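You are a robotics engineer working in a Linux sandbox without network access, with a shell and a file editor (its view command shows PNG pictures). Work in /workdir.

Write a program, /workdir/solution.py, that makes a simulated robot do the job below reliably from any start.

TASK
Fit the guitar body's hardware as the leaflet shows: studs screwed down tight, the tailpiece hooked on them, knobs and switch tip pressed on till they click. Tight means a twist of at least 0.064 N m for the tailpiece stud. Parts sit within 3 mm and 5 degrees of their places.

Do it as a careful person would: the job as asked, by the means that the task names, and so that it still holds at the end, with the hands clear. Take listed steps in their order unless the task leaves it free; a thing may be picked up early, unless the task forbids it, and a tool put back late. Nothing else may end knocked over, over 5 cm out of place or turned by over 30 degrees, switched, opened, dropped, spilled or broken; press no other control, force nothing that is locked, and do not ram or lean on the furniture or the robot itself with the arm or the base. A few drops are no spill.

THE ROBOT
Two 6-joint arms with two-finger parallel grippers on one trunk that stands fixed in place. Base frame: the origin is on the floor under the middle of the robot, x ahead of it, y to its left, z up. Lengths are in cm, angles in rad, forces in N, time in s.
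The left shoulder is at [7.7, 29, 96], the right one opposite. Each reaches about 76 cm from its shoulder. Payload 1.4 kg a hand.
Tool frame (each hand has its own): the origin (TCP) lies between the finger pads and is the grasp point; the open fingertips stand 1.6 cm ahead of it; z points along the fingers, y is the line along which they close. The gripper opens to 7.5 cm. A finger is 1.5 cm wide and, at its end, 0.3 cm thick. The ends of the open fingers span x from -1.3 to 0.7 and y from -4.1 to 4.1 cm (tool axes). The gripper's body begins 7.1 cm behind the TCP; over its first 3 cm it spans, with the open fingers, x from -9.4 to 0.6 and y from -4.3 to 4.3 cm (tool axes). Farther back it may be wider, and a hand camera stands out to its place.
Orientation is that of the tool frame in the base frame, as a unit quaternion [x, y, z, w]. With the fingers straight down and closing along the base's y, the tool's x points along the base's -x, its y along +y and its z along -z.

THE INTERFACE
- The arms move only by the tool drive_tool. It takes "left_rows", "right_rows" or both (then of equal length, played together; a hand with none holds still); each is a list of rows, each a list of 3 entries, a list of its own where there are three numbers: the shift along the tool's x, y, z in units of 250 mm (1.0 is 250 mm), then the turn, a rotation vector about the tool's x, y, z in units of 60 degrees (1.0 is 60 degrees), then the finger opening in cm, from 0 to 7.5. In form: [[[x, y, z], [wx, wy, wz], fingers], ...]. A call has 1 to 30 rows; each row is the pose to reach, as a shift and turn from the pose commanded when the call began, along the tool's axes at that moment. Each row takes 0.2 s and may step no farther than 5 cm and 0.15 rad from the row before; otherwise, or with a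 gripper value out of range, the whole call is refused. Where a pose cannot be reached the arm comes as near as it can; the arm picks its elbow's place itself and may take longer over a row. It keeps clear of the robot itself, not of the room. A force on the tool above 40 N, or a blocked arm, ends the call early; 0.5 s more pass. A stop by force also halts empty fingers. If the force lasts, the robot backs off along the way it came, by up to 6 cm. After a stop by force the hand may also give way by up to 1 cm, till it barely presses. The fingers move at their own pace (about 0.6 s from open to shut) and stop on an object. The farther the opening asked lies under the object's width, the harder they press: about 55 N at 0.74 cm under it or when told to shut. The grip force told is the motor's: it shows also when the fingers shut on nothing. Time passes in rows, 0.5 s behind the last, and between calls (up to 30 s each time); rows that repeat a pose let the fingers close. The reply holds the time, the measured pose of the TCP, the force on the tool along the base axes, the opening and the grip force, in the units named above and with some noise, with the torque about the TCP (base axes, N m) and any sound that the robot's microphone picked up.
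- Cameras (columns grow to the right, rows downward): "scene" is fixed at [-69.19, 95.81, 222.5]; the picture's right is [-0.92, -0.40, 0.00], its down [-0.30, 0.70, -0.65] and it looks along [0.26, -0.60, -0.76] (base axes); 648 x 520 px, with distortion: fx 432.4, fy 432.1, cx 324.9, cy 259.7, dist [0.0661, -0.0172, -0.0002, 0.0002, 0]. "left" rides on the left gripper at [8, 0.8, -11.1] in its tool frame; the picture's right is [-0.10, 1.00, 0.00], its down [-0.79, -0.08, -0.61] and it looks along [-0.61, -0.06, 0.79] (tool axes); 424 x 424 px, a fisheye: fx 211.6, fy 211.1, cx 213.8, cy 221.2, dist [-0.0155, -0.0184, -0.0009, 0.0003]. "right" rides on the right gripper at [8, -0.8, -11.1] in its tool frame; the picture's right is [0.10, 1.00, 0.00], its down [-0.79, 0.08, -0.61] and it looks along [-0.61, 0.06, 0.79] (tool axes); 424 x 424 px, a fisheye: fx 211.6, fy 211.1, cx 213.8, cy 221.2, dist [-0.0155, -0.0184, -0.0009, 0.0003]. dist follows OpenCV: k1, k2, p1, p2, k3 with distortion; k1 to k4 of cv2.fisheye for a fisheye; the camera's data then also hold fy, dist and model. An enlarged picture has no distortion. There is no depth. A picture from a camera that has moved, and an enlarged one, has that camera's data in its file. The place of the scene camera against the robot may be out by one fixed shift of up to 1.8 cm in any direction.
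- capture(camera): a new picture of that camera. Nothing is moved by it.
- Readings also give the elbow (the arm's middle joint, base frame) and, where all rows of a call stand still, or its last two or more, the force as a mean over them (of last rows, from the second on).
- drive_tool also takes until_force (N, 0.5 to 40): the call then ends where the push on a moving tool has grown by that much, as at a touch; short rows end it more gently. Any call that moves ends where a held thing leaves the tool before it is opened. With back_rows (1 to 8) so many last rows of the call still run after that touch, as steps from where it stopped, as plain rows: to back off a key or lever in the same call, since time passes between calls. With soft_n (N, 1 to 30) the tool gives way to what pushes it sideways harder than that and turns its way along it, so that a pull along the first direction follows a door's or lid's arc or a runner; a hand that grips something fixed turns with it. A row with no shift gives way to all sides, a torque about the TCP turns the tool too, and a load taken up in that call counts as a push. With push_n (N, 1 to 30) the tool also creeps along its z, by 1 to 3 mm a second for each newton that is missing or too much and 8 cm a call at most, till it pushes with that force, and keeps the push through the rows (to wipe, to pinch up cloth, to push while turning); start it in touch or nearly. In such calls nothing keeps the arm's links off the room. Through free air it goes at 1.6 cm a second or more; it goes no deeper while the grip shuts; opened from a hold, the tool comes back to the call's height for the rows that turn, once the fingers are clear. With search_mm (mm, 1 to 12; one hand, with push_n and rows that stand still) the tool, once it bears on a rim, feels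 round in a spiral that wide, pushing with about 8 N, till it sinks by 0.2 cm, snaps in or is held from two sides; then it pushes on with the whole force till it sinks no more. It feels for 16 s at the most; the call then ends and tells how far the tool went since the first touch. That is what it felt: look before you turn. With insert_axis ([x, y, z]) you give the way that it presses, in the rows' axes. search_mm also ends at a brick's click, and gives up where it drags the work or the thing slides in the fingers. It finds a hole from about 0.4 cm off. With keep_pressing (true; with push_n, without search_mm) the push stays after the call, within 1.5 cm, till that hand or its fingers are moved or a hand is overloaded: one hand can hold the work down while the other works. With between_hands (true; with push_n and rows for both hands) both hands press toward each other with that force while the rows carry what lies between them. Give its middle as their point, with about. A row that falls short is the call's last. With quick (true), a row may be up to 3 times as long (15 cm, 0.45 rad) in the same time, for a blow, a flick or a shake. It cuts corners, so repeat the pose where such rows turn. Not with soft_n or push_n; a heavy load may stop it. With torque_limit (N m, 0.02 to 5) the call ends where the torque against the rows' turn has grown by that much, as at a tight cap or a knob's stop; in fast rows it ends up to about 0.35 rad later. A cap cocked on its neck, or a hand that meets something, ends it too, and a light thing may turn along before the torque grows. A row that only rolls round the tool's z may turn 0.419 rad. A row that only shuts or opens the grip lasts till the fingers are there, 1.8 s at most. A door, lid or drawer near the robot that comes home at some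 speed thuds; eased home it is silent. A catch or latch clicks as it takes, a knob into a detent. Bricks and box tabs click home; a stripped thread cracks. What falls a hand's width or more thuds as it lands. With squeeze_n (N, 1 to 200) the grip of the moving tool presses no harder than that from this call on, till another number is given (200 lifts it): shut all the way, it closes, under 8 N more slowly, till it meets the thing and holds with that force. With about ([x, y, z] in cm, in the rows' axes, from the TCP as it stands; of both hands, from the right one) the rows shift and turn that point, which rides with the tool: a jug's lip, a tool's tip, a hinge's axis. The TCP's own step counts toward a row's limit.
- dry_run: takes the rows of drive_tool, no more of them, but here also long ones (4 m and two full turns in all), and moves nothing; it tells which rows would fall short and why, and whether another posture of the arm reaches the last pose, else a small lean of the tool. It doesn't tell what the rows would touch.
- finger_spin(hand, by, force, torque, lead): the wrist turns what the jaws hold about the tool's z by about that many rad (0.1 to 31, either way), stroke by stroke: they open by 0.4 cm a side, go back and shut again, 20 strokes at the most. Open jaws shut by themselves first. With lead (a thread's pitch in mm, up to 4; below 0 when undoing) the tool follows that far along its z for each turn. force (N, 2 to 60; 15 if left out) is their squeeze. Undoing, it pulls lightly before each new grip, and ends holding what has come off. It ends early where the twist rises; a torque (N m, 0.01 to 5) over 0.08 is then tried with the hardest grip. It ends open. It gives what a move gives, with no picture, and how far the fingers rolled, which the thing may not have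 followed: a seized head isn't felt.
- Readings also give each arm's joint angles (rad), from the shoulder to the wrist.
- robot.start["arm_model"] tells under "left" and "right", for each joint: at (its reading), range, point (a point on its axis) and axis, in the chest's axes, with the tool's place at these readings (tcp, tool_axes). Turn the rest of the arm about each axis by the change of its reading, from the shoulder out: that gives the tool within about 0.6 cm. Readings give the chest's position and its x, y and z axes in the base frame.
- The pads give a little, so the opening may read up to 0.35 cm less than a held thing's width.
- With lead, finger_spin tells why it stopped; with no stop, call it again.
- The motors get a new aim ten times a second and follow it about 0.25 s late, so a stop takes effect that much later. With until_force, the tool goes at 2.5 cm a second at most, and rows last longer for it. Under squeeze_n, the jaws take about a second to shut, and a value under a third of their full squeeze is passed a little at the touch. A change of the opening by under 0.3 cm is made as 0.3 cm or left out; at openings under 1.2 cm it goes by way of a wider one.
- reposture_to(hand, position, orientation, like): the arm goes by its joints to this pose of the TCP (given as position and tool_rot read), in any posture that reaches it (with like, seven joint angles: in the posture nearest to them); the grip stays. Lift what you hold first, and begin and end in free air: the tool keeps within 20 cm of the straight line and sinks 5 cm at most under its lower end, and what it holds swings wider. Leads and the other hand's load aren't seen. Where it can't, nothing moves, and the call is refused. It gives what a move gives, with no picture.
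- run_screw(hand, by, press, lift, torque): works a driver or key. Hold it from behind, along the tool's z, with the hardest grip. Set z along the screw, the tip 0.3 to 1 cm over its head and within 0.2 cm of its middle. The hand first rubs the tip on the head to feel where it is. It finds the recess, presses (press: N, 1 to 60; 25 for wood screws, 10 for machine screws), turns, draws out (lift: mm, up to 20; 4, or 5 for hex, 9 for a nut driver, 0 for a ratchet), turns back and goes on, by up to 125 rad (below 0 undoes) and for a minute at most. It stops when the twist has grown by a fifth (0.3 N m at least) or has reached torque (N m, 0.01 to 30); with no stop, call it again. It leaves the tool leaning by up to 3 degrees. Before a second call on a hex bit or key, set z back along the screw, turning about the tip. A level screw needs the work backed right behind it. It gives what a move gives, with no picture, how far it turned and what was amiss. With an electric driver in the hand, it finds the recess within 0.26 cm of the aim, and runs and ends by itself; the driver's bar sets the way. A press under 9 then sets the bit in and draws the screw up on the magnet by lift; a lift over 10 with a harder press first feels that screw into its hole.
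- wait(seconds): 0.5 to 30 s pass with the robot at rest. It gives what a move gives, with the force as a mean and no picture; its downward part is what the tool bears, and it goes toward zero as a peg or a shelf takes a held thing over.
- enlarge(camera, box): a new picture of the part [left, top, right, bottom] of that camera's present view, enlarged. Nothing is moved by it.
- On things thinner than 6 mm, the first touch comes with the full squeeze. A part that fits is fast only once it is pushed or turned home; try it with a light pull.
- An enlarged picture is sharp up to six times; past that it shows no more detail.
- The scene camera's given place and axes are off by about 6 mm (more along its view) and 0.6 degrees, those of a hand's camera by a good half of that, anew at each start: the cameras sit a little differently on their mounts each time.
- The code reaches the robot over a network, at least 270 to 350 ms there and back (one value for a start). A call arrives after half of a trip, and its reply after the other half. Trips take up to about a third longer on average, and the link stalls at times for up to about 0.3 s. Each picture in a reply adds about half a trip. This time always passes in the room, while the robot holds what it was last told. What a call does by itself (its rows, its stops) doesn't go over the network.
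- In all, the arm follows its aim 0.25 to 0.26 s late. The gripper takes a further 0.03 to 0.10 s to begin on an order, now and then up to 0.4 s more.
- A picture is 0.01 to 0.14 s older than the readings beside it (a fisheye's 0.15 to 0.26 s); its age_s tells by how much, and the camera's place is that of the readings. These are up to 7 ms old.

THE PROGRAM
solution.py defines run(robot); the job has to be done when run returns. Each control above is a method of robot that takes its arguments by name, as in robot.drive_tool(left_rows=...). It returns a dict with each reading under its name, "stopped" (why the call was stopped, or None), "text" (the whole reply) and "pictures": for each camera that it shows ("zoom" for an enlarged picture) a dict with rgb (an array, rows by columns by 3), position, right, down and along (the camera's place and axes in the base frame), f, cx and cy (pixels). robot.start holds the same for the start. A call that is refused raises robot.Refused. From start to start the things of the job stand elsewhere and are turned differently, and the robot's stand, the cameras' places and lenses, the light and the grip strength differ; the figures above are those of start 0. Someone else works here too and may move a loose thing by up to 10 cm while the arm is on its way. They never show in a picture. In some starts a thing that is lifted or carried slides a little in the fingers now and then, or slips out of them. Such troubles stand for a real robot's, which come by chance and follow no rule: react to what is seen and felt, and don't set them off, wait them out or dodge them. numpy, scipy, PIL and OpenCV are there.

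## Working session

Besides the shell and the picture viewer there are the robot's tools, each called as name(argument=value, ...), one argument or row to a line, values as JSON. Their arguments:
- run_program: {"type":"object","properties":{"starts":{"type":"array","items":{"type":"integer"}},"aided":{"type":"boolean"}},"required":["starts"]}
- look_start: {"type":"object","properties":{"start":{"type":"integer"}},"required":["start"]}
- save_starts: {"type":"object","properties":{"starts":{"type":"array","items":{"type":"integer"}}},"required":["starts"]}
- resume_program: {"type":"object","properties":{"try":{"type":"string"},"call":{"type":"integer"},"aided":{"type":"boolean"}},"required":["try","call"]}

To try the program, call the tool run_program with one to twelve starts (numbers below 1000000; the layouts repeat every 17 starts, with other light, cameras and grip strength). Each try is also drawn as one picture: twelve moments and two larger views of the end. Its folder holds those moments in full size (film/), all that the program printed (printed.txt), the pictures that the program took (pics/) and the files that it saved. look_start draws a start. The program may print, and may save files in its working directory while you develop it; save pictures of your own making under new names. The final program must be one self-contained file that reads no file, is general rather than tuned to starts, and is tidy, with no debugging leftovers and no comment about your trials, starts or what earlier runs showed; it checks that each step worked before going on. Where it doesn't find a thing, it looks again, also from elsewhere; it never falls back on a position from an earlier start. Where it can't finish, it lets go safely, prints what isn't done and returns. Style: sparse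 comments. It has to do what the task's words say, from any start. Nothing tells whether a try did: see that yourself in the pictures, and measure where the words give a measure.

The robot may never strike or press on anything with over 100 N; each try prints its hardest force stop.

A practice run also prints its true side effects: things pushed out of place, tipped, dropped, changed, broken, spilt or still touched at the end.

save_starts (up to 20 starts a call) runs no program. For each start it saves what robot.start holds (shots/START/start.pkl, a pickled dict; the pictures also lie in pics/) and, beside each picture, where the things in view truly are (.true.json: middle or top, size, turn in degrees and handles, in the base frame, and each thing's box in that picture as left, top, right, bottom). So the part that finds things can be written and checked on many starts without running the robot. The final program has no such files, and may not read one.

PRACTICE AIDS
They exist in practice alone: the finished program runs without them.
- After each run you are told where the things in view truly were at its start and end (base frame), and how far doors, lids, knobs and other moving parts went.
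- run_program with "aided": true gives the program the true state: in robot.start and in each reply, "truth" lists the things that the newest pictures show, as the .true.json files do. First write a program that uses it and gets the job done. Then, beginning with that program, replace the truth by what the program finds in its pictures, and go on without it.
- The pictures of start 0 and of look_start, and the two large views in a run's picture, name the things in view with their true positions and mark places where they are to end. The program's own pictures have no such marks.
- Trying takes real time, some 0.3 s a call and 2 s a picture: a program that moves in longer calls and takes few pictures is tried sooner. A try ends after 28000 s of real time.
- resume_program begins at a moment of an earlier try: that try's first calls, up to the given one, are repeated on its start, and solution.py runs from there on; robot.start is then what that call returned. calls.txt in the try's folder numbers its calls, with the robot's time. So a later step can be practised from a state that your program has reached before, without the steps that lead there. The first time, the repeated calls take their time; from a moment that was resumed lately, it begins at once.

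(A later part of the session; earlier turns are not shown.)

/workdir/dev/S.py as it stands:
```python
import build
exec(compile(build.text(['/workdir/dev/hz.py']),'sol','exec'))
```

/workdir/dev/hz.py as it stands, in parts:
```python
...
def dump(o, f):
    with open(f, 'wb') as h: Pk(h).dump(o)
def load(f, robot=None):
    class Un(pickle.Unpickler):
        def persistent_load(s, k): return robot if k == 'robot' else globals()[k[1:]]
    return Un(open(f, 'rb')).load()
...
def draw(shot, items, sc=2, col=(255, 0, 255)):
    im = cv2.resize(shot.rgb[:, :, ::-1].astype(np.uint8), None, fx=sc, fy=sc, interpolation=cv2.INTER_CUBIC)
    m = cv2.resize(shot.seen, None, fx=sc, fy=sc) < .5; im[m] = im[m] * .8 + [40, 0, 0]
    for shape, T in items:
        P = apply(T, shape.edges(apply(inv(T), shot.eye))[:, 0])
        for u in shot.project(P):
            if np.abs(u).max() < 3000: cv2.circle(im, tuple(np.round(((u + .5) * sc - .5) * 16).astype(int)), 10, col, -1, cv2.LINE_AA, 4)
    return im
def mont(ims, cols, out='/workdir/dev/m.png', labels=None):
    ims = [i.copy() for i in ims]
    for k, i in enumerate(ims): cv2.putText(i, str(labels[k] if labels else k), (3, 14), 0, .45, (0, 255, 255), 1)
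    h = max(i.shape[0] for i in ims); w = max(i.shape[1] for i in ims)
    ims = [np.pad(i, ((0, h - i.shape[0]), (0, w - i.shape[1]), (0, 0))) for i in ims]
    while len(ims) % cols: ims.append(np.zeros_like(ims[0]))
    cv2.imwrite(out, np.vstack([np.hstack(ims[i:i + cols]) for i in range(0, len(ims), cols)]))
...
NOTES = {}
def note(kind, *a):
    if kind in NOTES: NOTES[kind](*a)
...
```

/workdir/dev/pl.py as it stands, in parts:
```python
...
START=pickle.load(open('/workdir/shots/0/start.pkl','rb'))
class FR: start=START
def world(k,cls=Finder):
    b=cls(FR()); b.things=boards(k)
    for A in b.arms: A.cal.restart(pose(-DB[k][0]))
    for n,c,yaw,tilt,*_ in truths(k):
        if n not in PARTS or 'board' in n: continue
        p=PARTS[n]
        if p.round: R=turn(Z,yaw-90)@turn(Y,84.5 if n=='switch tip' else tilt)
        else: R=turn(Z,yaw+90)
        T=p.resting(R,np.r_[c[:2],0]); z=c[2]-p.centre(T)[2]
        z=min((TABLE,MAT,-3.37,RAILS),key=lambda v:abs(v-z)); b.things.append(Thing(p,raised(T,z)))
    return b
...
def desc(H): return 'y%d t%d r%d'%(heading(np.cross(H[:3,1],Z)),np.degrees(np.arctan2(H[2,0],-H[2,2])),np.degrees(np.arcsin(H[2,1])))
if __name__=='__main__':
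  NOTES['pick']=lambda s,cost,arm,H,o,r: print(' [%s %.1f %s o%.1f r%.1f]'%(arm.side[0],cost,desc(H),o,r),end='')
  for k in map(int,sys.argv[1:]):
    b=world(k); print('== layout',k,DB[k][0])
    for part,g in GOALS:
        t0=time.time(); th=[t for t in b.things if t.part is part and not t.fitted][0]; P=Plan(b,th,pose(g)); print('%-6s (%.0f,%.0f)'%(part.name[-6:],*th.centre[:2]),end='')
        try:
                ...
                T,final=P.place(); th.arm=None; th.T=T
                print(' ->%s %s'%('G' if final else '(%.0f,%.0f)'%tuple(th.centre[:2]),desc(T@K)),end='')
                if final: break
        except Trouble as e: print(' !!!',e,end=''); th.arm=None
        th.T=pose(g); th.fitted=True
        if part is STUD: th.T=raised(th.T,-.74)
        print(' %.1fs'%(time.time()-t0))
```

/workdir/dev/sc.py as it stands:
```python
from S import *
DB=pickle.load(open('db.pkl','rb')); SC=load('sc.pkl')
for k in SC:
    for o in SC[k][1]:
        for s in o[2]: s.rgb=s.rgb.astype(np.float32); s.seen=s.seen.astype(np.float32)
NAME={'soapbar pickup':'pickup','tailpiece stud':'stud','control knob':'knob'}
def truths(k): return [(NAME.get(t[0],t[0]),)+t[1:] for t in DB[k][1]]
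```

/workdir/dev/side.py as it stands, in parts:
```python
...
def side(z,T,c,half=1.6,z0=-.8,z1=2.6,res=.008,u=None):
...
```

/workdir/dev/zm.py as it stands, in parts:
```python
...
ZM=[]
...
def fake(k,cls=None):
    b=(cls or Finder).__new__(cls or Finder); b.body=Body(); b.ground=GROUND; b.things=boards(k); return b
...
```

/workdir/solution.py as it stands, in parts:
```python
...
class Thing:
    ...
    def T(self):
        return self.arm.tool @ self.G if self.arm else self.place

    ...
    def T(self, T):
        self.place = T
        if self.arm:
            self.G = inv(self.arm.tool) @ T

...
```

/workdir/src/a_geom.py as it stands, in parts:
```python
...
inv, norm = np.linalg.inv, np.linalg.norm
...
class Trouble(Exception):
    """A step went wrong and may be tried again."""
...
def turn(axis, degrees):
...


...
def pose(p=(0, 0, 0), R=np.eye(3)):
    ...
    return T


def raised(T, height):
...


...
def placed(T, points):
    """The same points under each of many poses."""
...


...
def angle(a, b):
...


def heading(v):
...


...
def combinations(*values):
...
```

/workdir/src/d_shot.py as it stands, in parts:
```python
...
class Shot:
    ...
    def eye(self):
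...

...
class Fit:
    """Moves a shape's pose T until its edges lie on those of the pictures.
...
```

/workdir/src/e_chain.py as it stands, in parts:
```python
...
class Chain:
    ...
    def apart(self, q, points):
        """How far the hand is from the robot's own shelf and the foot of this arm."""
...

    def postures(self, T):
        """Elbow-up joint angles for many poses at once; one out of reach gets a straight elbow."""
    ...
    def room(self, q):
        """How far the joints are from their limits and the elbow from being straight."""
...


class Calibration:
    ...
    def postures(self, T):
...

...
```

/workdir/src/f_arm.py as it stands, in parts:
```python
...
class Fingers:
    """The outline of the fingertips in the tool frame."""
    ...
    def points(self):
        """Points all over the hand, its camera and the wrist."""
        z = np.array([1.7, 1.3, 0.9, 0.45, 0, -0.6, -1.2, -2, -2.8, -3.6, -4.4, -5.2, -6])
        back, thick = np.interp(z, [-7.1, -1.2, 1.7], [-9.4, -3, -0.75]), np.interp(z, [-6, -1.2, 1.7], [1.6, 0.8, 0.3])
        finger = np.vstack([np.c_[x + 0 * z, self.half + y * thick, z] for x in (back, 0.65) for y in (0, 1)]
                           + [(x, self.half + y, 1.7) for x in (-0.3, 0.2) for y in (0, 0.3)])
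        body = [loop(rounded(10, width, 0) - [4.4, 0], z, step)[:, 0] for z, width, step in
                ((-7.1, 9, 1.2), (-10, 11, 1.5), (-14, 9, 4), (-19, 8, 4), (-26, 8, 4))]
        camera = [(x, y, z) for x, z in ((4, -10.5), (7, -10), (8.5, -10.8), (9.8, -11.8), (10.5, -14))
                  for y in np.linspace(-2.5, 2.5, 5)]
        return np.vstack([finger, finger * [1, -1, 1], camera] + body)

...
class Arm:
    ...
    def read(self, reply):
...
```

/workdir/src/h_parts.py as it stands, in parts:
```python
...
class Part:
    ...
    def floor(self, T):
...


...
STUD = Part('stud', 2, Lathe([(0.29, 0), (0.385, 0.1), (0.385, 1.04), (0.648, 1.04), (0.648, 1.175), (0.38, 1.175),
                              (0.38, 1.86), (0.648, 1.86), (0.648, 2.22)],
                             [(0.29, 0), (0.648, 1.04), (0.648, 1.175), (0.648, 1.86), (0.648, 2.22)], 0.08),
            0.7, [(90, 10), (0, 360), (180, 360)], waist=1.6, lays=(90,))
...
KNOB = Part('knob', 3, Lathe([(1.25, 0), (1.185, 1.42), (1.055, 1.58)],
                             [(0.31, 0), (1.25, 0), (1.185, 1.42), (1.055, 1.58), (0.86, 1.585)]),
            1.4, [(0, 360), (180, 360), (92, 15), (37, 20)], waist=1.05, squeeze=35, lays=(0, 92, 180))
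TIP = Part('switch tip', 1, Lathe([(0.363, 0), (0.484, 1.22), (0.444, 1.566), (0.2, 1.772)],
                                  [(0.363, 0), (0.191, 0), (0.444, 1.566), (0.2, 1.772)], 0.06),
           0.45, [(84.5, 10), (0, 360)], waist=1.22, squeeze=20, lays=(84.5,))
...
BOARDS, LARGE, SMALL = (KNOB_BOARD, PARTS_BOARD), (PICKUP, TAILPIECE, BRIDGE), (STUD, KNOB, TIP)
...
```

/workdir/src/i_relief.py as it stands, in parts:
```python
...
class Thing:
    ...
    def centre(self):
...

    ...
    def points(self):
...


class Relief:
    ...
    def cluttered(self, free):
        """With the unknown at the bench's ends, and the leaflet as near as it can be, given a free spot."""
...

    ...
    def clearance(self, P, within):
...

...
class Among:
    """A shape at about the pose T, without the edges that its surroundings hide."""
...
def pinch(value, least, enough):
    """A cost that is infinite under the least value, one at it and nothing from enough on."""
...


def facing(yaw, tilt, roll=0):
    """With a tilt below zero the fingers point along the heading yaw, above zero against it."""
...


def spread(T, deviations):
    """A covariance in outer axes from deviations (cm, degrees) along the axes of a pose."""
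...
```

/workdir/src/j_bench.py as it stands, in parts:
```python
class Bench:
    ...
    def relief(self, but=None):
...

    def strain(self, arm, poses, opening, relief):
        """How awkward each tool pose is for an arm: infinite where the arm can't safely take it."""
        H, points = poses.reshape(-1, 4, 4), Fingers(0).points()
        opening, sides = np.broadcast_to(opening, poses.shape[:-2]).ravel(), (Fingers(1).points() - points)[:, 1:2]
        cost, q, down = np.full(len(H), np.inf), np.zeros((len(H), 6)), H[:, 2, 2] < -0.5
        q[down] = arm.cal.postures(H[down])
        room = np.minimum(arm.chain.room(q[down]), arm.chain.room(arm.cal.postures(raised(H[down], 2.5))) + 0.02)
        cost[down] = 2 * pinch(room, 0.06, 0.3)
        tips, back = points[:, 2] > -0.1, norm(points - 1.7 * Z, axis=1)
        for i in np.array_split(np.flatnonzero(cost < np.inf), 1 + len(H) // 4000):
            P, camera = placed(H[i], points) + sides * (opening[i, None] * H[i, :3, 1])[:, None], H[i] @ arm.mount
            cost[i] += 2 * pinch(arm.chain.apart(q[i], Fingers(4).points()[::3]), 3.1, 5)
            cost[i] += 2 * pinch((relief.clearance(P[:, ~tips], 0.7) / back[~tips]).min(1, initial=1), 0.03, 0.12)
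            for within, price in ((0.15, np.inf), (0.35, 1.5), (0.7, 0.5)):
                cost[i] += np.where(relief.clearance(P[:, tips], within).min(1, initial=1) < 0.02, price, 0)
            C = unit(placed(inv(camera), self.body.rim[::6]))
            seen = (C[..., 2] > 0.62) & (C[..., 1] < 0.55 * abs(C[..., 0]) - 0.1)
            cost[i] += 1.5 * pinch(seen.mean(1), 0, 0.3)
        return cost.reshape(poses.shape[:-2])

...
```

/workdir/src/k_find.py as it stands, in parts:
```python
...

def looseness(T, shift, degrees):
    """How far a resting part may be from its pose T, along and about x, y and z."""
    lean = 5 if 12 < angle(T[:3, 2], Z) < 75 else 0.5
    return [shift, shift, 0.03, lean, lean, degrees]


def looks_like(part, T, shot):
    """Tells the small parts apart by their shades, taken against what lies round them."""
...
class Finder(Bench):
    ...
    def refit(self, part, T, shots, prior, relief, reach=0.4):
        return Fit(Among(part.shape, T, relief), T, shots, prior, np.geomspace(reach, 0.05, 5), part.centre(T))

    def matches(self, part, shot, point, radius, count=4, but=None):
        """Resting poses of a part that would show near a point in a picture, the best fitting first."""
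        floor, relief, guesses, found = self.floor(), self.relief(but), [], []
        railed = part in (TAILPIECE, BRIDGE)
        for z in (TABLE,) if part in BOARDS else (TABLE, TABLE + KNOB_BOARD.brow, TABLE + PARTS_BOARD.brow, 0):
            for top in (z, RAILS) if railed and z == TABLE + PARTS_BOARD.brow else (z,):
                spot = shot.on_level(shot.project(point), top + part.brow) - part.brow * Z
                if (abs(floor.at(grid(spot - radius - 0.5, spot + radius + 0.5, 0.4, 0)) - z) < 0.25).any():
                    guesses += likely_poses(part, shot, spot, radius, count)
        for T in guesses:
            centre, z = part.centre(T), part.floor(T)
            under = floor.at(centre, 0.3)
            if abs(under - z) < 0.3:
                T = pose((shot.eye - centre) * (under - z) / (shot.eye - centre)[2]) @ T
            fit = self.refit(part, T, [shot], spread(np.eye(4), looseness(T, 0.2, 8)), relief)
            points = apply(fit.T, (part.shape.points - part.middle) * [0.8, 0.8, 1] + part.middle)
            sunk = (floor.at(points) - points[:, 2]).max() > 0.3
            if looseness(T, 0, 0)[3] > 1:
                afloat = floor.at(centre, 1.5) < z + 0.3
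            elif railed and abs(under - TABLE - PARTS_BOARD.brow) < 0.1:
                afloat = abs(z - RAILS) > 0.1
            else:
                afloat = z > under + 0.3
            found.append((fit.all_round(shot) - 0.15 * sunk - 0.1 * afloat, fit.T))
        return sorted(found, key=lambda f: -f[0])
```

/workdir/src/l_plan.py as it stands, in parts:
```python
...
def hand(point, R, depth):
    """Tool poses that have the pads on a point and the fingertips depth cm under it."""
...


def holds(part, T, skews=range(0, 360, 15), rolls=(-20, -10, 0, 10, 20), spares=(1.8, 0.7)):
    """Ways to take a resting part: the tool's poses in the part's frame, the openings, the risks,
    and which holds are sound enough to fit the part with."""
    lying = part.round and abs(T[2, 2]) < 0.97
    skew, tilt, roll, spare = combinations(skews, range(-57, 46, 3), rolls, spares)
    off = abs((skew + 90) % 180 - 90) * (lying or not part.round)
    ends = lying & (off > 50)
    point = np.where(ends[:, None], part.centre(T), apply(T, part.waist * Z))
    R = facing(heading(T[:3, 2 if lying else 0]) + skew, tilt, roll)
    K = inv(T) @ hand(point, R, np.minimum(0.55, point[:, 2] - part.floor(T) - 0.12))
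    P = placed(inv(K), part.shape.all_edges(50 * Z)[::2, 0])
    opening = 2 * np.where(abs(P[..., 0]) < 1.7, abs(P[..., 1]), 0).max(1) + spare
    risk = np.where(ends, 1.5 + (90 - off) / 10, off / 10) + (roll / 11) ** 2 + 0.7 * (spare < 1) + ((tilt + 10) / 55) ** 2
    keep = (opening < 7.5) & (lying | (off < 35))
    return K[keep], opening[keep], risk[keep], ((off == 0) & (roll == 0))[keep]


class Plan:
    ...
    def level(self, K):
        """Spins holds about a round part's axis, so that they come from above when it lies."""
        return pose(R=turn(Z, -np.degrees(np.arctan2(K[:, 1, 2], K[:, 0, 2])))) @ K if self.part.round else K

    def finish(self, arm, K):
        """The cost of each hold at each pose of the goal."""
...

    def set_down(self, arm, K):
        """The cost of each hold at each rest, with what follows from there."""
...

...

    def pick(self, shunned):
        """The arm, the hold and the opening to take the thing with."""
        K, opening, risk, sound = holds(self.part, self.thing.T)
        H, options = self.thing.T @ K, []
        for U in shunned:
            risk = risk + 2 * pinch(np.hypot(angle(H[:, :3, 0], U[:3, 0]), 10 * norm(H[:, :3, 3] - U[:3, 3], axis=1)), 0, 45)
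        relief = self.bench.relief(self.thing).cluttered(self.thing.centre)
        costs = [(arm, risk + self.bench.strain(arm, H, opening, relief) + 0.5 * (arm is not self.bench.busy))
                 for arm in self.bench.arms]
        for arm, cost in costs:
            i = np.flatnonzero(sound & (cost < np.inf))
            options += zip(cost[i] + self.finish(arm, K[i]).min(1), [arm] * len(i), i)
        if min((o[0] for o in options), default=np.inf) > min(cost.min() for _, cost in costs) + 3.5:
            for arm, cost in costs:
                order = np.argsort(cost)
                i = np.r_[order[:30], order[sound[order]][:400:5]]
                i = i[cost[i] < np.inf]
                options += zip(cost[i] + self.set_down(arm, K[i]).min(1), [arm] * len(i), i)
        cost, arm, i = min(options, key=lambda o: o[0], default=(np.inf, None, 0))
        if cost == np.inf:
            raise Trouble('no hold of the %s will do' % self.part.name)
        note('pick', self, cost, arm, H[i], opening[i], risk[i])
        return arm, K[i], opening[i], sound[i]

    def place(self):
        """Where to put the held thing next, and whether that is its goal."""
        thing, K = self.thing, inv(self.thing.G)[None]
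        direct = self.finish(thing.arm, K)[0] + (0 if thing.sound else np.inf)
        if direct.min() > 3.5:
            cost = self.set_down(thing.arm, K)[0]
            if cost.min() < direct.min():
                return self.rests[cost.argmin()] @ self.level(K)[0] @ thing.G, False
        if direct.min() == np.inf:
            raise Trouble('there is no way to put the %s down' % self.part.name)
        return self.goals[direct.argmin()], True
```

```bash
cd /workdir/dev && python3 - <<'E'
s=open('pl.py').read()
s=s.replace("R=turn(Z,yaw-90)@","R=turn(Z,HEAD[k].get(tuple(c),0))@").replace("class FR","HEAD=pickle.load(open('head.pkl','rb'))\nclass FR")
s=s.replace("print('%-6s (%.0f,%.0f)'%(part.name[-6:],*th.centre[:2]),end='')","LINE[:]=['%-6s (%.0f,%.0f)'%(part.name[-6:],*th.centre[:2])]; COST[:]=[]")
s=s.replace("NOTES['pick']=lambda s,cost,arm,H,o,r: print(' [%s %.1f %s o%.1f r%.1f]'%(arm.side[0],cost,desc(H),o,r),end='')","LINE=[];COST=[]\n  NOTES['pick']=lambda s,cost,arm,H,o,r: (LINE.append('[%s %.1f %s o%.1f r%.1f]'%(arm.side[0],cost,desc(H),o,r)),COST.append((cost,r)))")
s=s.replace("print(' ->%s %s'%('G' if final else '(%.0f,%.0f)'%tuple(th.centre[:2]),desc(T@K)),end='')","LINE.append('->%s %s'%('G' if final else '(%.0f,%.0f)'%tuple(th.centre[:2]),desc(T@K)))")
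s=s.replace("print(' !!!',e,end=''); th.arm=None","LINE.append('!!! %s'%e); COST.append((99,0)); th.arm=None")
s=s.replace("print(' %.1fs'%(time.time()-t0))","ST.append(len(COST)); (max(c for c,r in COST)>float(os.environ.get('MIN',0)) or COST[0][1]>2.5) and print(' '.join(LINE))")
s=s.replace("b=world(k); print('== layout',k,DB[k][0])","b=world(k); ST=[]")
s+="    print('== layout',k,DB[k][0],ST)\n"
open('pl.py','w').write(s)
E
(MIN=9.5 python3 pl.py 0 1 2 3 4 5 6 7 8 > /tmp/a.txt &  MIN=9.5 python3 pl.py 9 10 11 12 13 14 15 16 > /tmp/b.txt; wait); cat /tmp/a.txt /tmp/b.txt
```

```text
stud   (-2,21) [l 9.3 y86 t6 r0 o4.4 r4.6] ->(-4,14) y-80 t1 r-2 [l 1.4 y-19 t-57 r0 o3.1 r0.7] ->G y69 t32 r0
== layout 0 [49.5   3.05 78.4 ] [1, 1, 2, 2, 1, 1, 1, 1, 1, 1]
pickup (29,-23) [r 9.2 y-69 t6 r20 o6.0 r3.4] ->(-4,14) y-40 t6 r19 [r 0.2 y-40 t0 r0 o5.3 r0.0] ->G y0 t0 r0
stud   (-8,36) [l 10.9 y87 t-9 r0 o4.3 r3.0] ->(-7,7) y4 t0 r2 [l 1.4 y-100 t-57 r0 o3.1 r0.7] ->G y-143 t32 r0
== layout 1 [34.5  -1.95 78.4 ] [2, 1, 2, 2, 1, 1, 1, 1, 1, 2]
== layout 2 [39.5  -1.95 78.4 ] [1, 1, 2, 2, 1, 1, 1, 1, 1, 2]
== layout 3 [34.5   3.05 78.4 ] [1, 1, 2, 2, 1, 1, 1, 1, 1, 1]
== layout 4 [39.5  13.05 78.4 ] [1, 1, 2, 2, 1, 1, 1, 1, 1, 2]
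== layout 5 [39.5   8.05 78.4 ] [1, 1, 2, 2, 1, 1, 1, 1, 1, 2]
== layout 6 [44.5  13.05 78.4 ] [1, 1, 2, 2, 1, 1, 1, 1, 1, 1]
== layout 7 [49.5   3.05 78.4 ] [1, 1, 2, 1, 1, 1, 1, 1, 1, 1]
ch tip (-12,-38) [r 9.6 y-82 t-6 r0 o3.7 r3.0] ->(10,7) y145 t0 r1 [r 1.4 y40 t-44 r0 o2.7 r0.4] ->G y-80 t39 r0
== layout 8 [34.5  -6.95 78.4 ] [1, 1, 2, 2, 1, 1, 1, 1, 1, 2]
== layout 9 [49.5   8.05 78.4 ] [2, 1, 2, 1, 1, 1, 1, 1, 1, 1]
== layout 10 [39.5  13.05 78.4 ] [1, 2, 1, 2, 1, 1, 1, 1, 1, 2]
stud   (-17,23) !!! no hold of the stud will do
== layout 11 [34.5   8.05 78.4 ] [1, 1, 2, 1, 1, 1, 1, 1, 1, 2]
ch tip (25,-36) !!! no hold of the switch tip will do
== layout 12 [49.5   3.05 78.4 ] [1, 1, 2, 2, 1, 1, 1, 2, 1, 1]
== layout 13 [34.5  13.05 78.4 ] [1, 1, 1, 2, 1, 1, 1, 2, 1, 1]
stud   (-1,21) !!! no hold of the stud will do
== layout 14 [44.5  -1.95 78.4 ] [1, 1, 2, 1, 1, 1, 1, 1, 1, 2]
stud   (-4,21) !!! no hold of the stud will do
== layout 15 [44.5  13.05 78.4 ] [1, 1, 2, 1, 1, 1, 1, 1, 1, 2]
stud   (-18,15) !!! no hold of the stud will do
== layout 16 [39.5   3.05 78.4 ] [1, 1, 1, 1, 1, 1, 1, 1, 1, 1]
```

```bash
cd /workdir/dev && cat > q14.py <<'E'
from pl import *
for k,part,xy in ((11,STUD,(-17,23)),(16,STUD,(-18,15)),(14,STUD,(-1,21)),(15,STUD,(-4,21)),(12,TIP,(25,-36))):
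    b=world(k); th=min((t for t in b.things if t.part is part),key=lambda t:norm(t.centre[:2]-xy)); A=b.left if xy[1]>0 else b.right
    K,o,r,s=holds(part,th.T); H=th.T@K; rel=b.relief(th).cluttered(th.centre)
    q=A.cal.postures(H); room=np.minimum(A.chain.room(q),A.chain.room(A.cal.postures(raised(H,2.5)))+.02)
    pts=Fingers(0).points(); sides=(Fingers(1).points()-pts)[:,1:2]; P=placed(H,pts)+sides*(o[:,None]*H[:,:3,1])[:,None]; tips=pts[:,2]>-.1; back=norm(pts-1.7*Z,axis=1)
    ap=A.chain.apart(q,Fingers(4).points()[::3]); cl=(rel.clearance(P[:,~tips],.7)/back[~tips]).min(1); tp=rel.clearance(P[:,tips],.15).min(1)
    M=np.c_[(room-.06)/.1,(ap-3.1)/1.5,(cl-.03)/.08,(tp-.02)/.3]; m=M.min(1)
    print(k,th.centre,heading(th.T[:3,2]),'body edge',b.body.rim[norm(b.body.rim-th.centre,axis=1).argmin()])
    for i in np.argsort(-m)[:4]: print('   ',desc(H[i]),'o%.1f r%.1f'%(o[i],r[i]),'room %.2f apart %.1f body %.3f tips %.2f'%(room[i],ap[i],cl[i],tp[i]),q[i])
print(A.chain.range)
E
python3 q14.py
```

```text
11 [-16.7    23.15   -3.764] -76.8156646770716 body edge [-11.51  16.33   0.  ]
    y-1 t21 r0 o4.3 r3.3 room 0.58 apart 2.9 body 0.021 tips 0.12 [-0.04   0.461  2.479  0.567  1.597 -0.067]
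    y-1 t21 r0 o3.2 r4.0 room 0.58 apart 2.9 body 0.062 tips 0.12 [-0.04   0.461  2.479  0.567  1.597 -0.067]
    y-1 t24 r0 o3.2 r4.1 room 0.62 apart 3.0 body 0.018 tips 0.12 [-0.038  0.513  2.432  0.614  1.599 -0.064]
    y13 t26 r0 o4.0 r2.0 room 0.67 apart 2.9 body 0.020 tips 0.12 [-0.165  0.566  2.383  0.663  1.541  0.058]
16 [-18.5    15.45   -3.764] -3.9044655173248657 body edge [-14.029  13.253   0.   ]
    y41 t24 r0 o3.4 r5.6 room 0.64 apart 4.8 body 0.081 tips 0.12 [0.185 0.505 2.415 0.49  1.246 0.858]
    y41 t14 r0 o3.4 r5.4 room 0.55 apart 3.7 body 0.162 tips 0.12 [0.264 0.386 2.507 0.397 1.354 0.965]
    y41 t21 r0 o3.4 r5.5 room 0.61 apart 4.6 body 0.080 tips 0.12 [0.21  0.464 2.447 0.457 1.28  0.894]
    y41 t18 r0 o3.4 r5.5 room 0.58 apart 4.1 body 0.122 tips 0.12 [0.236 0.424 2.478 0.426 1.316 0.929]
14 [-1.    21.45  -3.764] 62.62704084905545 body edge [-1.44 19.    0.  ]
    y-87 t-24 r10 o2.6 r4.6 room 0.65 apart 20.8 body -0.135 tips -0.67 [ 0.211  0.561  2.079  0.223  1.21  -1.3  ]
    y-87 t-26 r10 o2.6 r4.6 room 0.66 apart 20.8 body 0.076 tips -0.70 [ 0.184  0.56   2.092  0.208  1.152 -1.322]
    y-87 t-21 r10 o2.6 r4.6 room 0.65 apart 20.9 body -0.163 tips -0.65 [ 0.236  0.564  2.065  0.241  1.267 -1.28 ]
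    y-87 t-29 r10 o2.6 r4.7 room 0.66 apart 20.8 body 0.054 tips -0.73 [ 0.157  0.562  2.101  0.195  1.093 -1.346]
15 [-3.6   21.25  -3.764] 48.602063076516735 body edge [-3.496 18.925  0.   ]
    y-86 t-26 r10 o3.2 r6.1 room 0.27 apart 18.3 body 0.041 tips -0.26 [-0.255  0.537  2.118  0.413  1.076 -1.786]
    y-86 t-26 r10 o4.3 r5.4 room 0.27 apart 18.3 body 0.019 tips -0.30 [-0.255  0.537  2.118  0.413  1.076 -1.786]
    y-86 t-24 r0 o3.4 r5.3 room 0.33 apart 20.2 body -0.035 tips -0.34 [-0.212  0.635  1.914  0.659  1.157 -1.733]
    y-86 t-24 r0 o4.5 r4.6 room 0.33 apart 20.2 body -0.035 tips -0.34 [-0.212  0.635  1.914  0.659  1.157 -1.733]
12 [ 24.6   -35.55   -3.959] -35.83390542804486 body edge [ 10.822 -18.421   0.   ]
    y-5 t-48 r0 o2.5 r4.2 room 0.07 apart 39.3 body 0.003 tips 0.12 [-0.028  1.405  0.616  0.284  1.625  0.049]
    y-5 t-48 r0 o3.6 r3.5 room 0.07 apart 39.3 body 0.003 tips 0.12 [-0.028  1.405  0.616  0.284  1.625  0.049]
    y-20 t-44 r10 o2.1 r3.4 room 0.00 apart 39.8 body 0.025 tips -0.11 [-0.035  1.473  0.456  0.418  1.683  0.354]
    y24 t-45 r-10 o2.5 r6.4 room 0.01 apart 40.7 body -0.017 tips -0.15 [-0.064  1.466  0.467  0.433  1.348 -0.466]
[[-2.583  3.019]
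 [-1.536  2.059]
 [ 0.035  3.054]
 [-1.536  1.536]
 [ 0.035  3.107]
 [-2.059  2.059]]
```

```bash
cd /workdir && python3 - <<'E'
def sub(p,a,b):
    s=open(p).read(); assert a in s,(p,a); open(p,'w').write(s.replace(a,b))
p='src/l_plan.py'
sub(p,'''        return pose(R=turn(Z, -np.degrees(np.arctan2(K[:, 1, 2], K[:, 0, 2])))) @ K if self.part.round else K
''','''        down = np.cross(K[:, :3, 1], Z)
        down *= np.sign((down * K[:, :3, 2]).sum(1))[:, None]
        down = np.where(norm(down, axis=1)[:, None] > 0.2, down, K[:, :3, 2])
        return pose(R=turn(Z, -heading(down.T))) @ K if self.part.round else K
''')
sub(p,"spares=(1.8, 0.7)):","spares=(1.8, 0.7), shifts=(0,)):")
sub(p,"skew, tilt, roll, spare = combinations(skews, range(-57, 46, 3), rolls, spares)","skew, tilt, roll, spare, shift = combinations(skews, range(-57, 46, 3), rolls, spares, shifts)")
sub(p,'''    R = facing(heading(T[:3, 2 if lying else 0]) + skew, tilt, roll)
    K = inv(T) @ hand(point, R, np.minimum(0.55, point[:, 2] - part.floor(T) - 0.12))
''','''    yaw, depth = heading(T[:3, 2 if lying else 0]) + skew, np.minimum(0.55, point[:, 2] - part.floor(T) - 0.12)
    K = inv(T) @ hand(point + shift[:, None] * level(yaw), facing(yaw, tilt, roll), np.where(shift, 0.3, depth))
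''')
sub(p,'''    keep = (opening < 7.5) & (lying | (off < 35))
    return K[keep], opening[keep], risk[keep], ((off == 0) & (roll == 0))[keep]
''','''    keep = (opening < 7.5) & (lying | (off < 35))
    return K[keep], opening[keep], (risk + 3 * abs(shift))[keep], ((off == 0) & (roll == 0) & (shift == 0))[keep]
''')
s=open(p).read(); a=s.index("    def pick(self"); b=s.index("    def place(self")
s=s[:a]+'''    def options(self, arm, shunned, **kinds):
        K, opening, risk, sound = holds(self.part, self.thing.T, **kinds)
        H, relief = self.thing.T @ K, self.bench.relief(self.thing).cluttered(self.thing.centre)
        cost = risk + self.bench.strain(arm, H, opening, relief) + 0.5 * (arm is not self.bench.busy)
        for U in shunned:
            cost += 3 * pinch(np.hypot(angle(H[:, :3, 0], U[:3, 0]), 10 * norm(H[:, :3, 3] - U[:3, 3], axis=1)), 0, 45)
        order = np.argsort(cost)[:(cost < np.inf).sum()]
        onward, i = np.full(len(K), np.inf), order[sound[order]]
        onward[i] = self.finish(arm, K[i]).min(1)
        if len(order) and (cost + onward).min() > cost.min() + 3.5:
            i = np.r_[order[:30], i[:400:5]]
            onward[i] = np.minimum(onward[i], self.set_down(arm, K[i]).min(1))
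        return [(cost[i] + onward[i], arm, K[i], opening[i], sound[i]) for i in order if onward[i] < np.inf]

    def pick(self, shunned):
        """The arm, the hold and the opening to take the thing with, and whether that hold is sound."""
        options = [o for arm in self.bench.arms for o in self.options(arm, shunned)]
        if all(o[0] > 9 for o in options):
            options += [o for arm in self.bench.arms
                        for o in self.options(arm, shunned, rolls=(-8, 0, 8), shifts=(-0.8, -0.55, -0.3, 0.3, 0.55, 0.8))]
        if not options:
            raise Trouble('no hold of the %s will do' % self.part.name)
        note('pick', self, *min(options, key=lambda o: o[0]))
        return min(options, key=lambda o: o[0])[1:]

'''+s[b:]
open(p,'w').write(s)
p='src/j_bench.py'
sub(p,'''        tips, back = points[:, 2] > -0.1, norm(points - 1.7 * Z, axis=1)
''','''        back = norm(points - 1.7 * Z, axis=1)
        tips = back < 5.5
''')
sub(p,"((0.15, np.inf), (0.35, 1.5), (0.7, 0.5))","((0.1, np.inf), (0.2, 1.5), (0.4, 1), (0.7, 0.5))")
sub('src/f_arm.py','''                           + [(x, self.half + y, 1.7) for x in (-0.3, 0.2) for y in (0, 0.3)])''','''                           + [np.c_[x * back, self.half + thick, z][::2] for x in (0, 0.5)])''')
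sub('dev/pl.py',"lambda s,cost,arm,H,o,r: (LINE.append('[%s %.1f %s o%.1f r%.1f]'%(arm.side[0],cost,desc(H),o,r)),COST.append((cost,r)))","lambda s,cost,arm,K,o,r: (LINE.append('[%s %.1f %s o%.1f %s]'%(arm.side[0],cost,desc(s.thing.T@K),o,'s'*int(r))),COST.append((cost,r)))")
sub('dev/pl.py',"print('== layout',k,DB[k][0],ST)","print('== layout',k,''.join(map(str,ST)))")
E
cd dev; time (MIN=8.5 python3 pl.py 0 1 2 3 4 5 6 7 8 > /tmp/a.txt &  MIN=8.5 python3 pl.py 9 10 11 12 13 14 15 16 > /tmp/b.txt; wait); cat /tmp/a.txt /tmp/b.txt
```

```text
stud   (-2,21) [l 8.9 y-93 t-39 r0 o4.4 ] ->(-7,7) y40 t-38 r0 [l 1.4 y-80 t-57 r0 o3.1 s] ->G y74 t32 r0
== layout 0 1122111111
pickup (29,-23) [r 9.2 y-69 t6 r20 o6.0 ] ->(-4,14) y-40 t6 r19 [r 0.2 y-40 t0 r0 o5.3 s] ->G y0 t0 r0
stud   (-8,36) [l 10.3 y87 t-9 r0 o4.3 ] ->(-7,7) y4 t-8 r0 [l 1.4 y-100 t-57 r0 o3.1 s] ->G y-150 t32 r0
== layout 1 2122111112
== layout 2 1122111112
== layout 3 1122111111
== layout 4 1122111112
== layout 5 1122111112
== layout 6 1122111111
== layout 7 1121111111
ch tip (-12,-38) [r 10.1 y-97 t0 r0 o3.6 ] ->(7,-4) y130 t0 r0 [r 1.3 y40 t-48 r0 o2.7 s] ->G y-90 t36 r0
== layout 8 1121111112
== layout 9 2121111111
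== layout 10 1212111112
stud   (-17,23) [l 10.9 y13 t29 r0 o4.0 ] ->(7,7) y-130 t0 r0 [l 1.5 y-40 t-48 r0 o3.1 s] ->G y90 t42 r0
== layout 11 1122111112
ch tip (25,-36) [r 10.4 y-5 t-51 r0 o3.6 ] ->(-7,-4) y-30 t-49 r-2 [r 1.3 y119 t-48 r0 o2.7 s] ->G y-86 t36 r0
== layout 12 1122111212
== layout 13 1112111211
stud   (-1,21) [l 10.4 y-102 t-33 r0 o2.3 ] ->(-7,7) y-85 t-33 r0 [l 1.4 y-100 t-57 r0 o3.1 s] ->G y75 t32 r0
== layout 14 1122111112
stud   (-4,21) [l 11.0 y-86 t-29 r0 o4.5 ] ->(-7,7) y-35 t-29 r0 [l 1.4 y-80 t-57 r0 o3.1 s] ->G y75 t32 r0
== layout 15 1122111112
stud   (-18,15) [l 11.1 y56 t29 r0 o4.4 ] ->(0,7) y-120 t30 r0 [l 1.4 y0 t-51 r0 o3.1 s] ->G y45 t38 r0
== layout 16 1112111111
real	1m51.707s
user	3m13.886s
sys	0m6.120s
```

```bash
cd /workdir && python3 - <<'E'
def sub(p,a,b):
    s=open(p).read(); assert a in s,(p,a); open(p,'w').write(s.replace(a,b))
sub('src/l_plan.py','range(-57, 46, 3)','range(-51, 46, 3)')
sub('src/k_find.py','''        return Fit(Among(part.shape, T, relief), T, shots, prior, np.geomspace(reach, 0.05, 5), part.centre(T))
''','''        """Fits a part to pictures, with little trust in the distance that its size suggests."""
        ray = np.r_[part.centre(T) - shots[0].eye, 0, 0, 0]
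        prior = prior - 0.975 * np.outer(ray, ray) / (ray @ inv(prior) @ ray)
        return Fit(Among(part.shape, T, relief), T, shots, prior, np.geomspace(reach, 0.05, 5), part.centre(T))
''')
sub('src/k_find.py','''    return [shift, shift, 0.03, lean, lean, degrees]''','''    return spread(np.eye(4), [shift, shift, 0.03 if T[2, 3] > -0.5 else 0.12, lean, lean, degrees])''')
sub('src/k_find.py',"spread(np.eye(4), looseness(T, 0.2, 8))","looseness(T, 0.3, 8)")
sub('src/k_find.py',"if looseness(T, 0, 0)[3] > 1:","if leans(T):")
sub('src/k_find.py','''def looseness(T, shift, degrees):
    """How far a resting part may be from its pose T, along and about x, y and z."""
    lean = 5 if 12 < angle(T[:3, 2], Z) < 75 else 0.5
''','''def leans(T):
    return 12 < angle(T[:3, 2], Z) < 75


def looseness(T, shift, degrees):
    """How far a resting part may be from its pose T; heights are known best on the body."""
    lean = 5 if leans(T) else 1
''')
E
cd dev && cat > q15.py <<'E'
from zm import *
rows=[]
for j,(k,n,sc,c,s,z,t) in enumerate(ZM):
    if n!='speck' or j%2!=int(sys.argv[1]): continue
    b=fake(k); res=[]
    for p in SMALL:
        M=b.matches(p,z,c,.8); v,T=M[0] if M else (0,None); ok=T is not None and looks_like(p,T,z); res.append((v,ok,T))
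    rows.append((k,sc,c,t and t[0],t and t[1],t and t[3],res))
pickle.dump(rows,open('/tmp/rows%s.pkl'%sys.argv[1],'wb'))
E
(python3 q15.py 0 & python3 q15.py 1; wait); cat > q16.py <<'E'
from S import *
rows=sum((pickle.load(open('/tmp/rows%d.pkl'%i,'rb')) for i in (0,1)),[])
for i,p in enumerate(SMALL):
    f=lambda r:'%.0f%s'%(r[6][i][0]*100,'' if r[6][i][1] else 'x')
    print(p.name,'TRUE',' '.join(f(r)+'(%.2f,%.2f,%d)'%(norm((p.centre(r[6][i][2])-r[4])[:2]),(p.centre(r[6][i][2])-r[4])[2],angle(r[6][i][2][:3,2],Z)-r[5]) for r in sorted(rows,key=lambda r:r[6][i][0]) if r[3]==p.name))
    print('   false',' '.join(f(r)+':'+str(r[3])[:2] for r in sorted(rows,key=lambda r:-r[6][i][0]) if r[3]!=p.name and r[6][i][0]>.27))
E
python3 q16.py
```

```text
stud TRUE 36(0.17,0.03,0) 36(0.16,0.02,1) 37(0.15,0.03,-1) 40(0.20,0.04,0) 43(0.29,0.04,0) 48(0.33,0.03,0) 53(0.17,0.02,1) 54(0.14,0.03,0) 55(0.29,0.03,-1) 55(0.19,0.02,0) 57(0.20,0.02,0) 62(0.26,0.02,0) 67(0.10,0.04,0)
   false 33x:No 32:No 30x:No 30x:No 28x:No 28x:No 28x:No 28x:No 27x:No 27x:No
knob TRUE 20(0.34,0.51,91) 25(0.39,0.39,91) 25(0.21,-0.00,175) 33(0.26,0.02,179) 48(0.24,-0.00,0) 49(0.06,0.01,0) 50(0.11,0.09,0) 53(0.68,0.03,0) 53(0.21,-0.01,1) 61(0.61,0.09,0) 66(0.04,-0.04,-1) 67x(0.07,-0.01,6) 69(0.14,-0.01,0) 72(0.08,-0.01,0) 73(0.07,-0.04,0) 73(0.10,-0.00,0) 73(0.14,0.09,0) 74(0.08,0.06,-1) 77(0.09,-0.01,0) 77(0.19,-0.00,0) 79(0.02,0.09,0)
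   false 44x:No 35x:No 32x:No 32x:No 31x:No 31x:No 30x:No 29x:No 29x:No 29x:No 29x:No 28x:No 27x:No
switch tip TRUE 50(0.59,0.06,0) 62(0.11,0.05,0) 68(0.06,0.04,0) 72(0.14,0.05,0) 76(0.17,0.05,0) 76(0.05,0.08,0)
   false 49x:No 45x:st 45x:No 45x:No 43x:No 43x:st 41x:st 40x:No 39:No 39:No 38x:st 38x:No 38x:No 37x:st 37x:No 36x:st 35x:No 35:No 34x:st 34x:st 33x:No 32:No 31:No 31x:No 31:No 31x:No 30x:st 30x:st 30x:st 29:No 29x:No 28x:No 28x:No 28x:st 28x:No 28:No 28x:No
```

```bash
cd /workdir/dev && cat > q17.py <<'E'
from zm import *
ims=[];lab=[]
for k,n,sc,c,s,z,t in ZM:
    if n=='speck' and t and t[0]=='knob':
        b=fake(k); M=b.matches(KNOB,z,c,.8); v,T=M[0]
        if v<.52 or not looks_like(KNOB,T,z):
            ims.append(draw(z,[(KNOB.shape,T)],1)); lab.append('%d %.2f %s'%(k,v,np.round(c-t[1],1))); print(k,t[1],t[3],[(round(v,2),round(angle(T[:3,2],Z)),round(KNOB.floor(T),1)) for v,T in M[:5]],[(round(v,2),round(angle(T[:3,2],Z))) for v,T in b.matches(KNOB,z,c,1.4)[:2]])
mont(ims,4,labels=lab)
E
python3 q17.py
```

```text
1 [-14.4  -27.75  -2.6 ] 0 [(np.float64(0.5), 1, np.float64(-3.3)), (np.float64(0.28), 11, np.float64(-3.0)), (np.float64(0.26), 179, np.float64(-3.3)), (np.float64(0.22), 18, np.float64(-3.1)), (np.float64(0.16), 91, np.float64(-3.3))] [(np.float64(0.5), 1), (np.float64(0.28), 11)]
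5 [  3.6  -23.25  -3.6 ] 0 [(np.float64(0.49), 0, np.float64(-4.4)), (np.float64(0.31), 178, np.float64(-4.4)), (np.float64(0.24), 92, np.float64(-4.4)), (np.float64(0.21), 92, np.float64(-4.4)), (np.float64(0.19), 93, np.float64(-4.4))] [(np.float64(0.73), 0), (np.float64(0.37), 176)]
5 [ -4.4  -41.85  -3.6 ] 0 [(np.float64(0.25), 176, np.float64(-4.5)), (np.float64(0.2), 3, np.float64(-4.5)), (np.float64(0.2), 93, np.float64(-4.4)), (np.float64(0.19), 93, np.float64(-4.4)), (np.float64(0.19), 92, np.float64(-4.4))] [(np.float64(0.7), 1), (np.float64(0.34), 14)]
7 [ -7.4  -39.85  -2.6 ] 0 [(np.float64(0.2), 92, np.float64(-3.3)), (np.float64(0.2), 1, np.float64(-3.3)), (np.float64(0.19), 91, np.float64(-3.3)), (np.float64(0.18), 92, np.float64(-3.3)), (np.float64(0.16), 90, np.float64(-3.3))] [(np.float64(0.69), 0), (np.float64(0.4), 179)]
12 [-11.   -37.35  -3.6 ] 0 [(np.float64(0.33), 179, np.float64(-4.4)), (np.float64(0.26), 2, np.float64(-4.4)), (np.float64(0.26), 92, np.float64(-4.4)), (np.float64(0.24), 91, np.float64(-4.4)), (np.float64(0.22), 92, np.float64(-4.4))] [(np.float64(0.7), 0), (np.float64(0.4), 1)]
14 [ 17.8  -27.25  -3.6 ] 0 [(np.float64(0.25), 91, np.float64(-4.4)), (np.float64(0.24), 91, np.float64(-4.4)), (np.float64(0.22), 91, np.float64(-4.4)), (np.float64(0.18), 1, np.float64(-4.4)), (np.float64(0.17), 92, np.float64(-4.4))] [(np.float64(0.65), 0), (np.float64(0.29), 177)]
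16 [  1.4  -38.25  -3.6 ] 0 [(np.float64(0.67), 6, np.float64(-4.5)), (np.float64(0.29), 17, np.float64(-4.2)), (np.float64(0.28), 17, np.float64(-4.2)), (np.float64(0.24), 91, np.float64(-4.4)), (np.float64(0.22), 93, np.float64(-4.4))] [(np.float64(0.67), 6), (np.float64(0.29), 17)]
16 [ 19.4  -26.85  -3.6 ] 0 [(np.float64(0.48), 0, np.float64(-4.4)), (np.float64(0.31), 176, np.float64(-4.5)), (np.float64(0.22), 26, np.float64(-4.3)), (np.float64(0.21), 28, np.float64(-4.3)), (np.float64(0.19), 92, np.float64(-4.4))] [(np.float64(0.48), 0), (np.float64(0.31), 176)]
```

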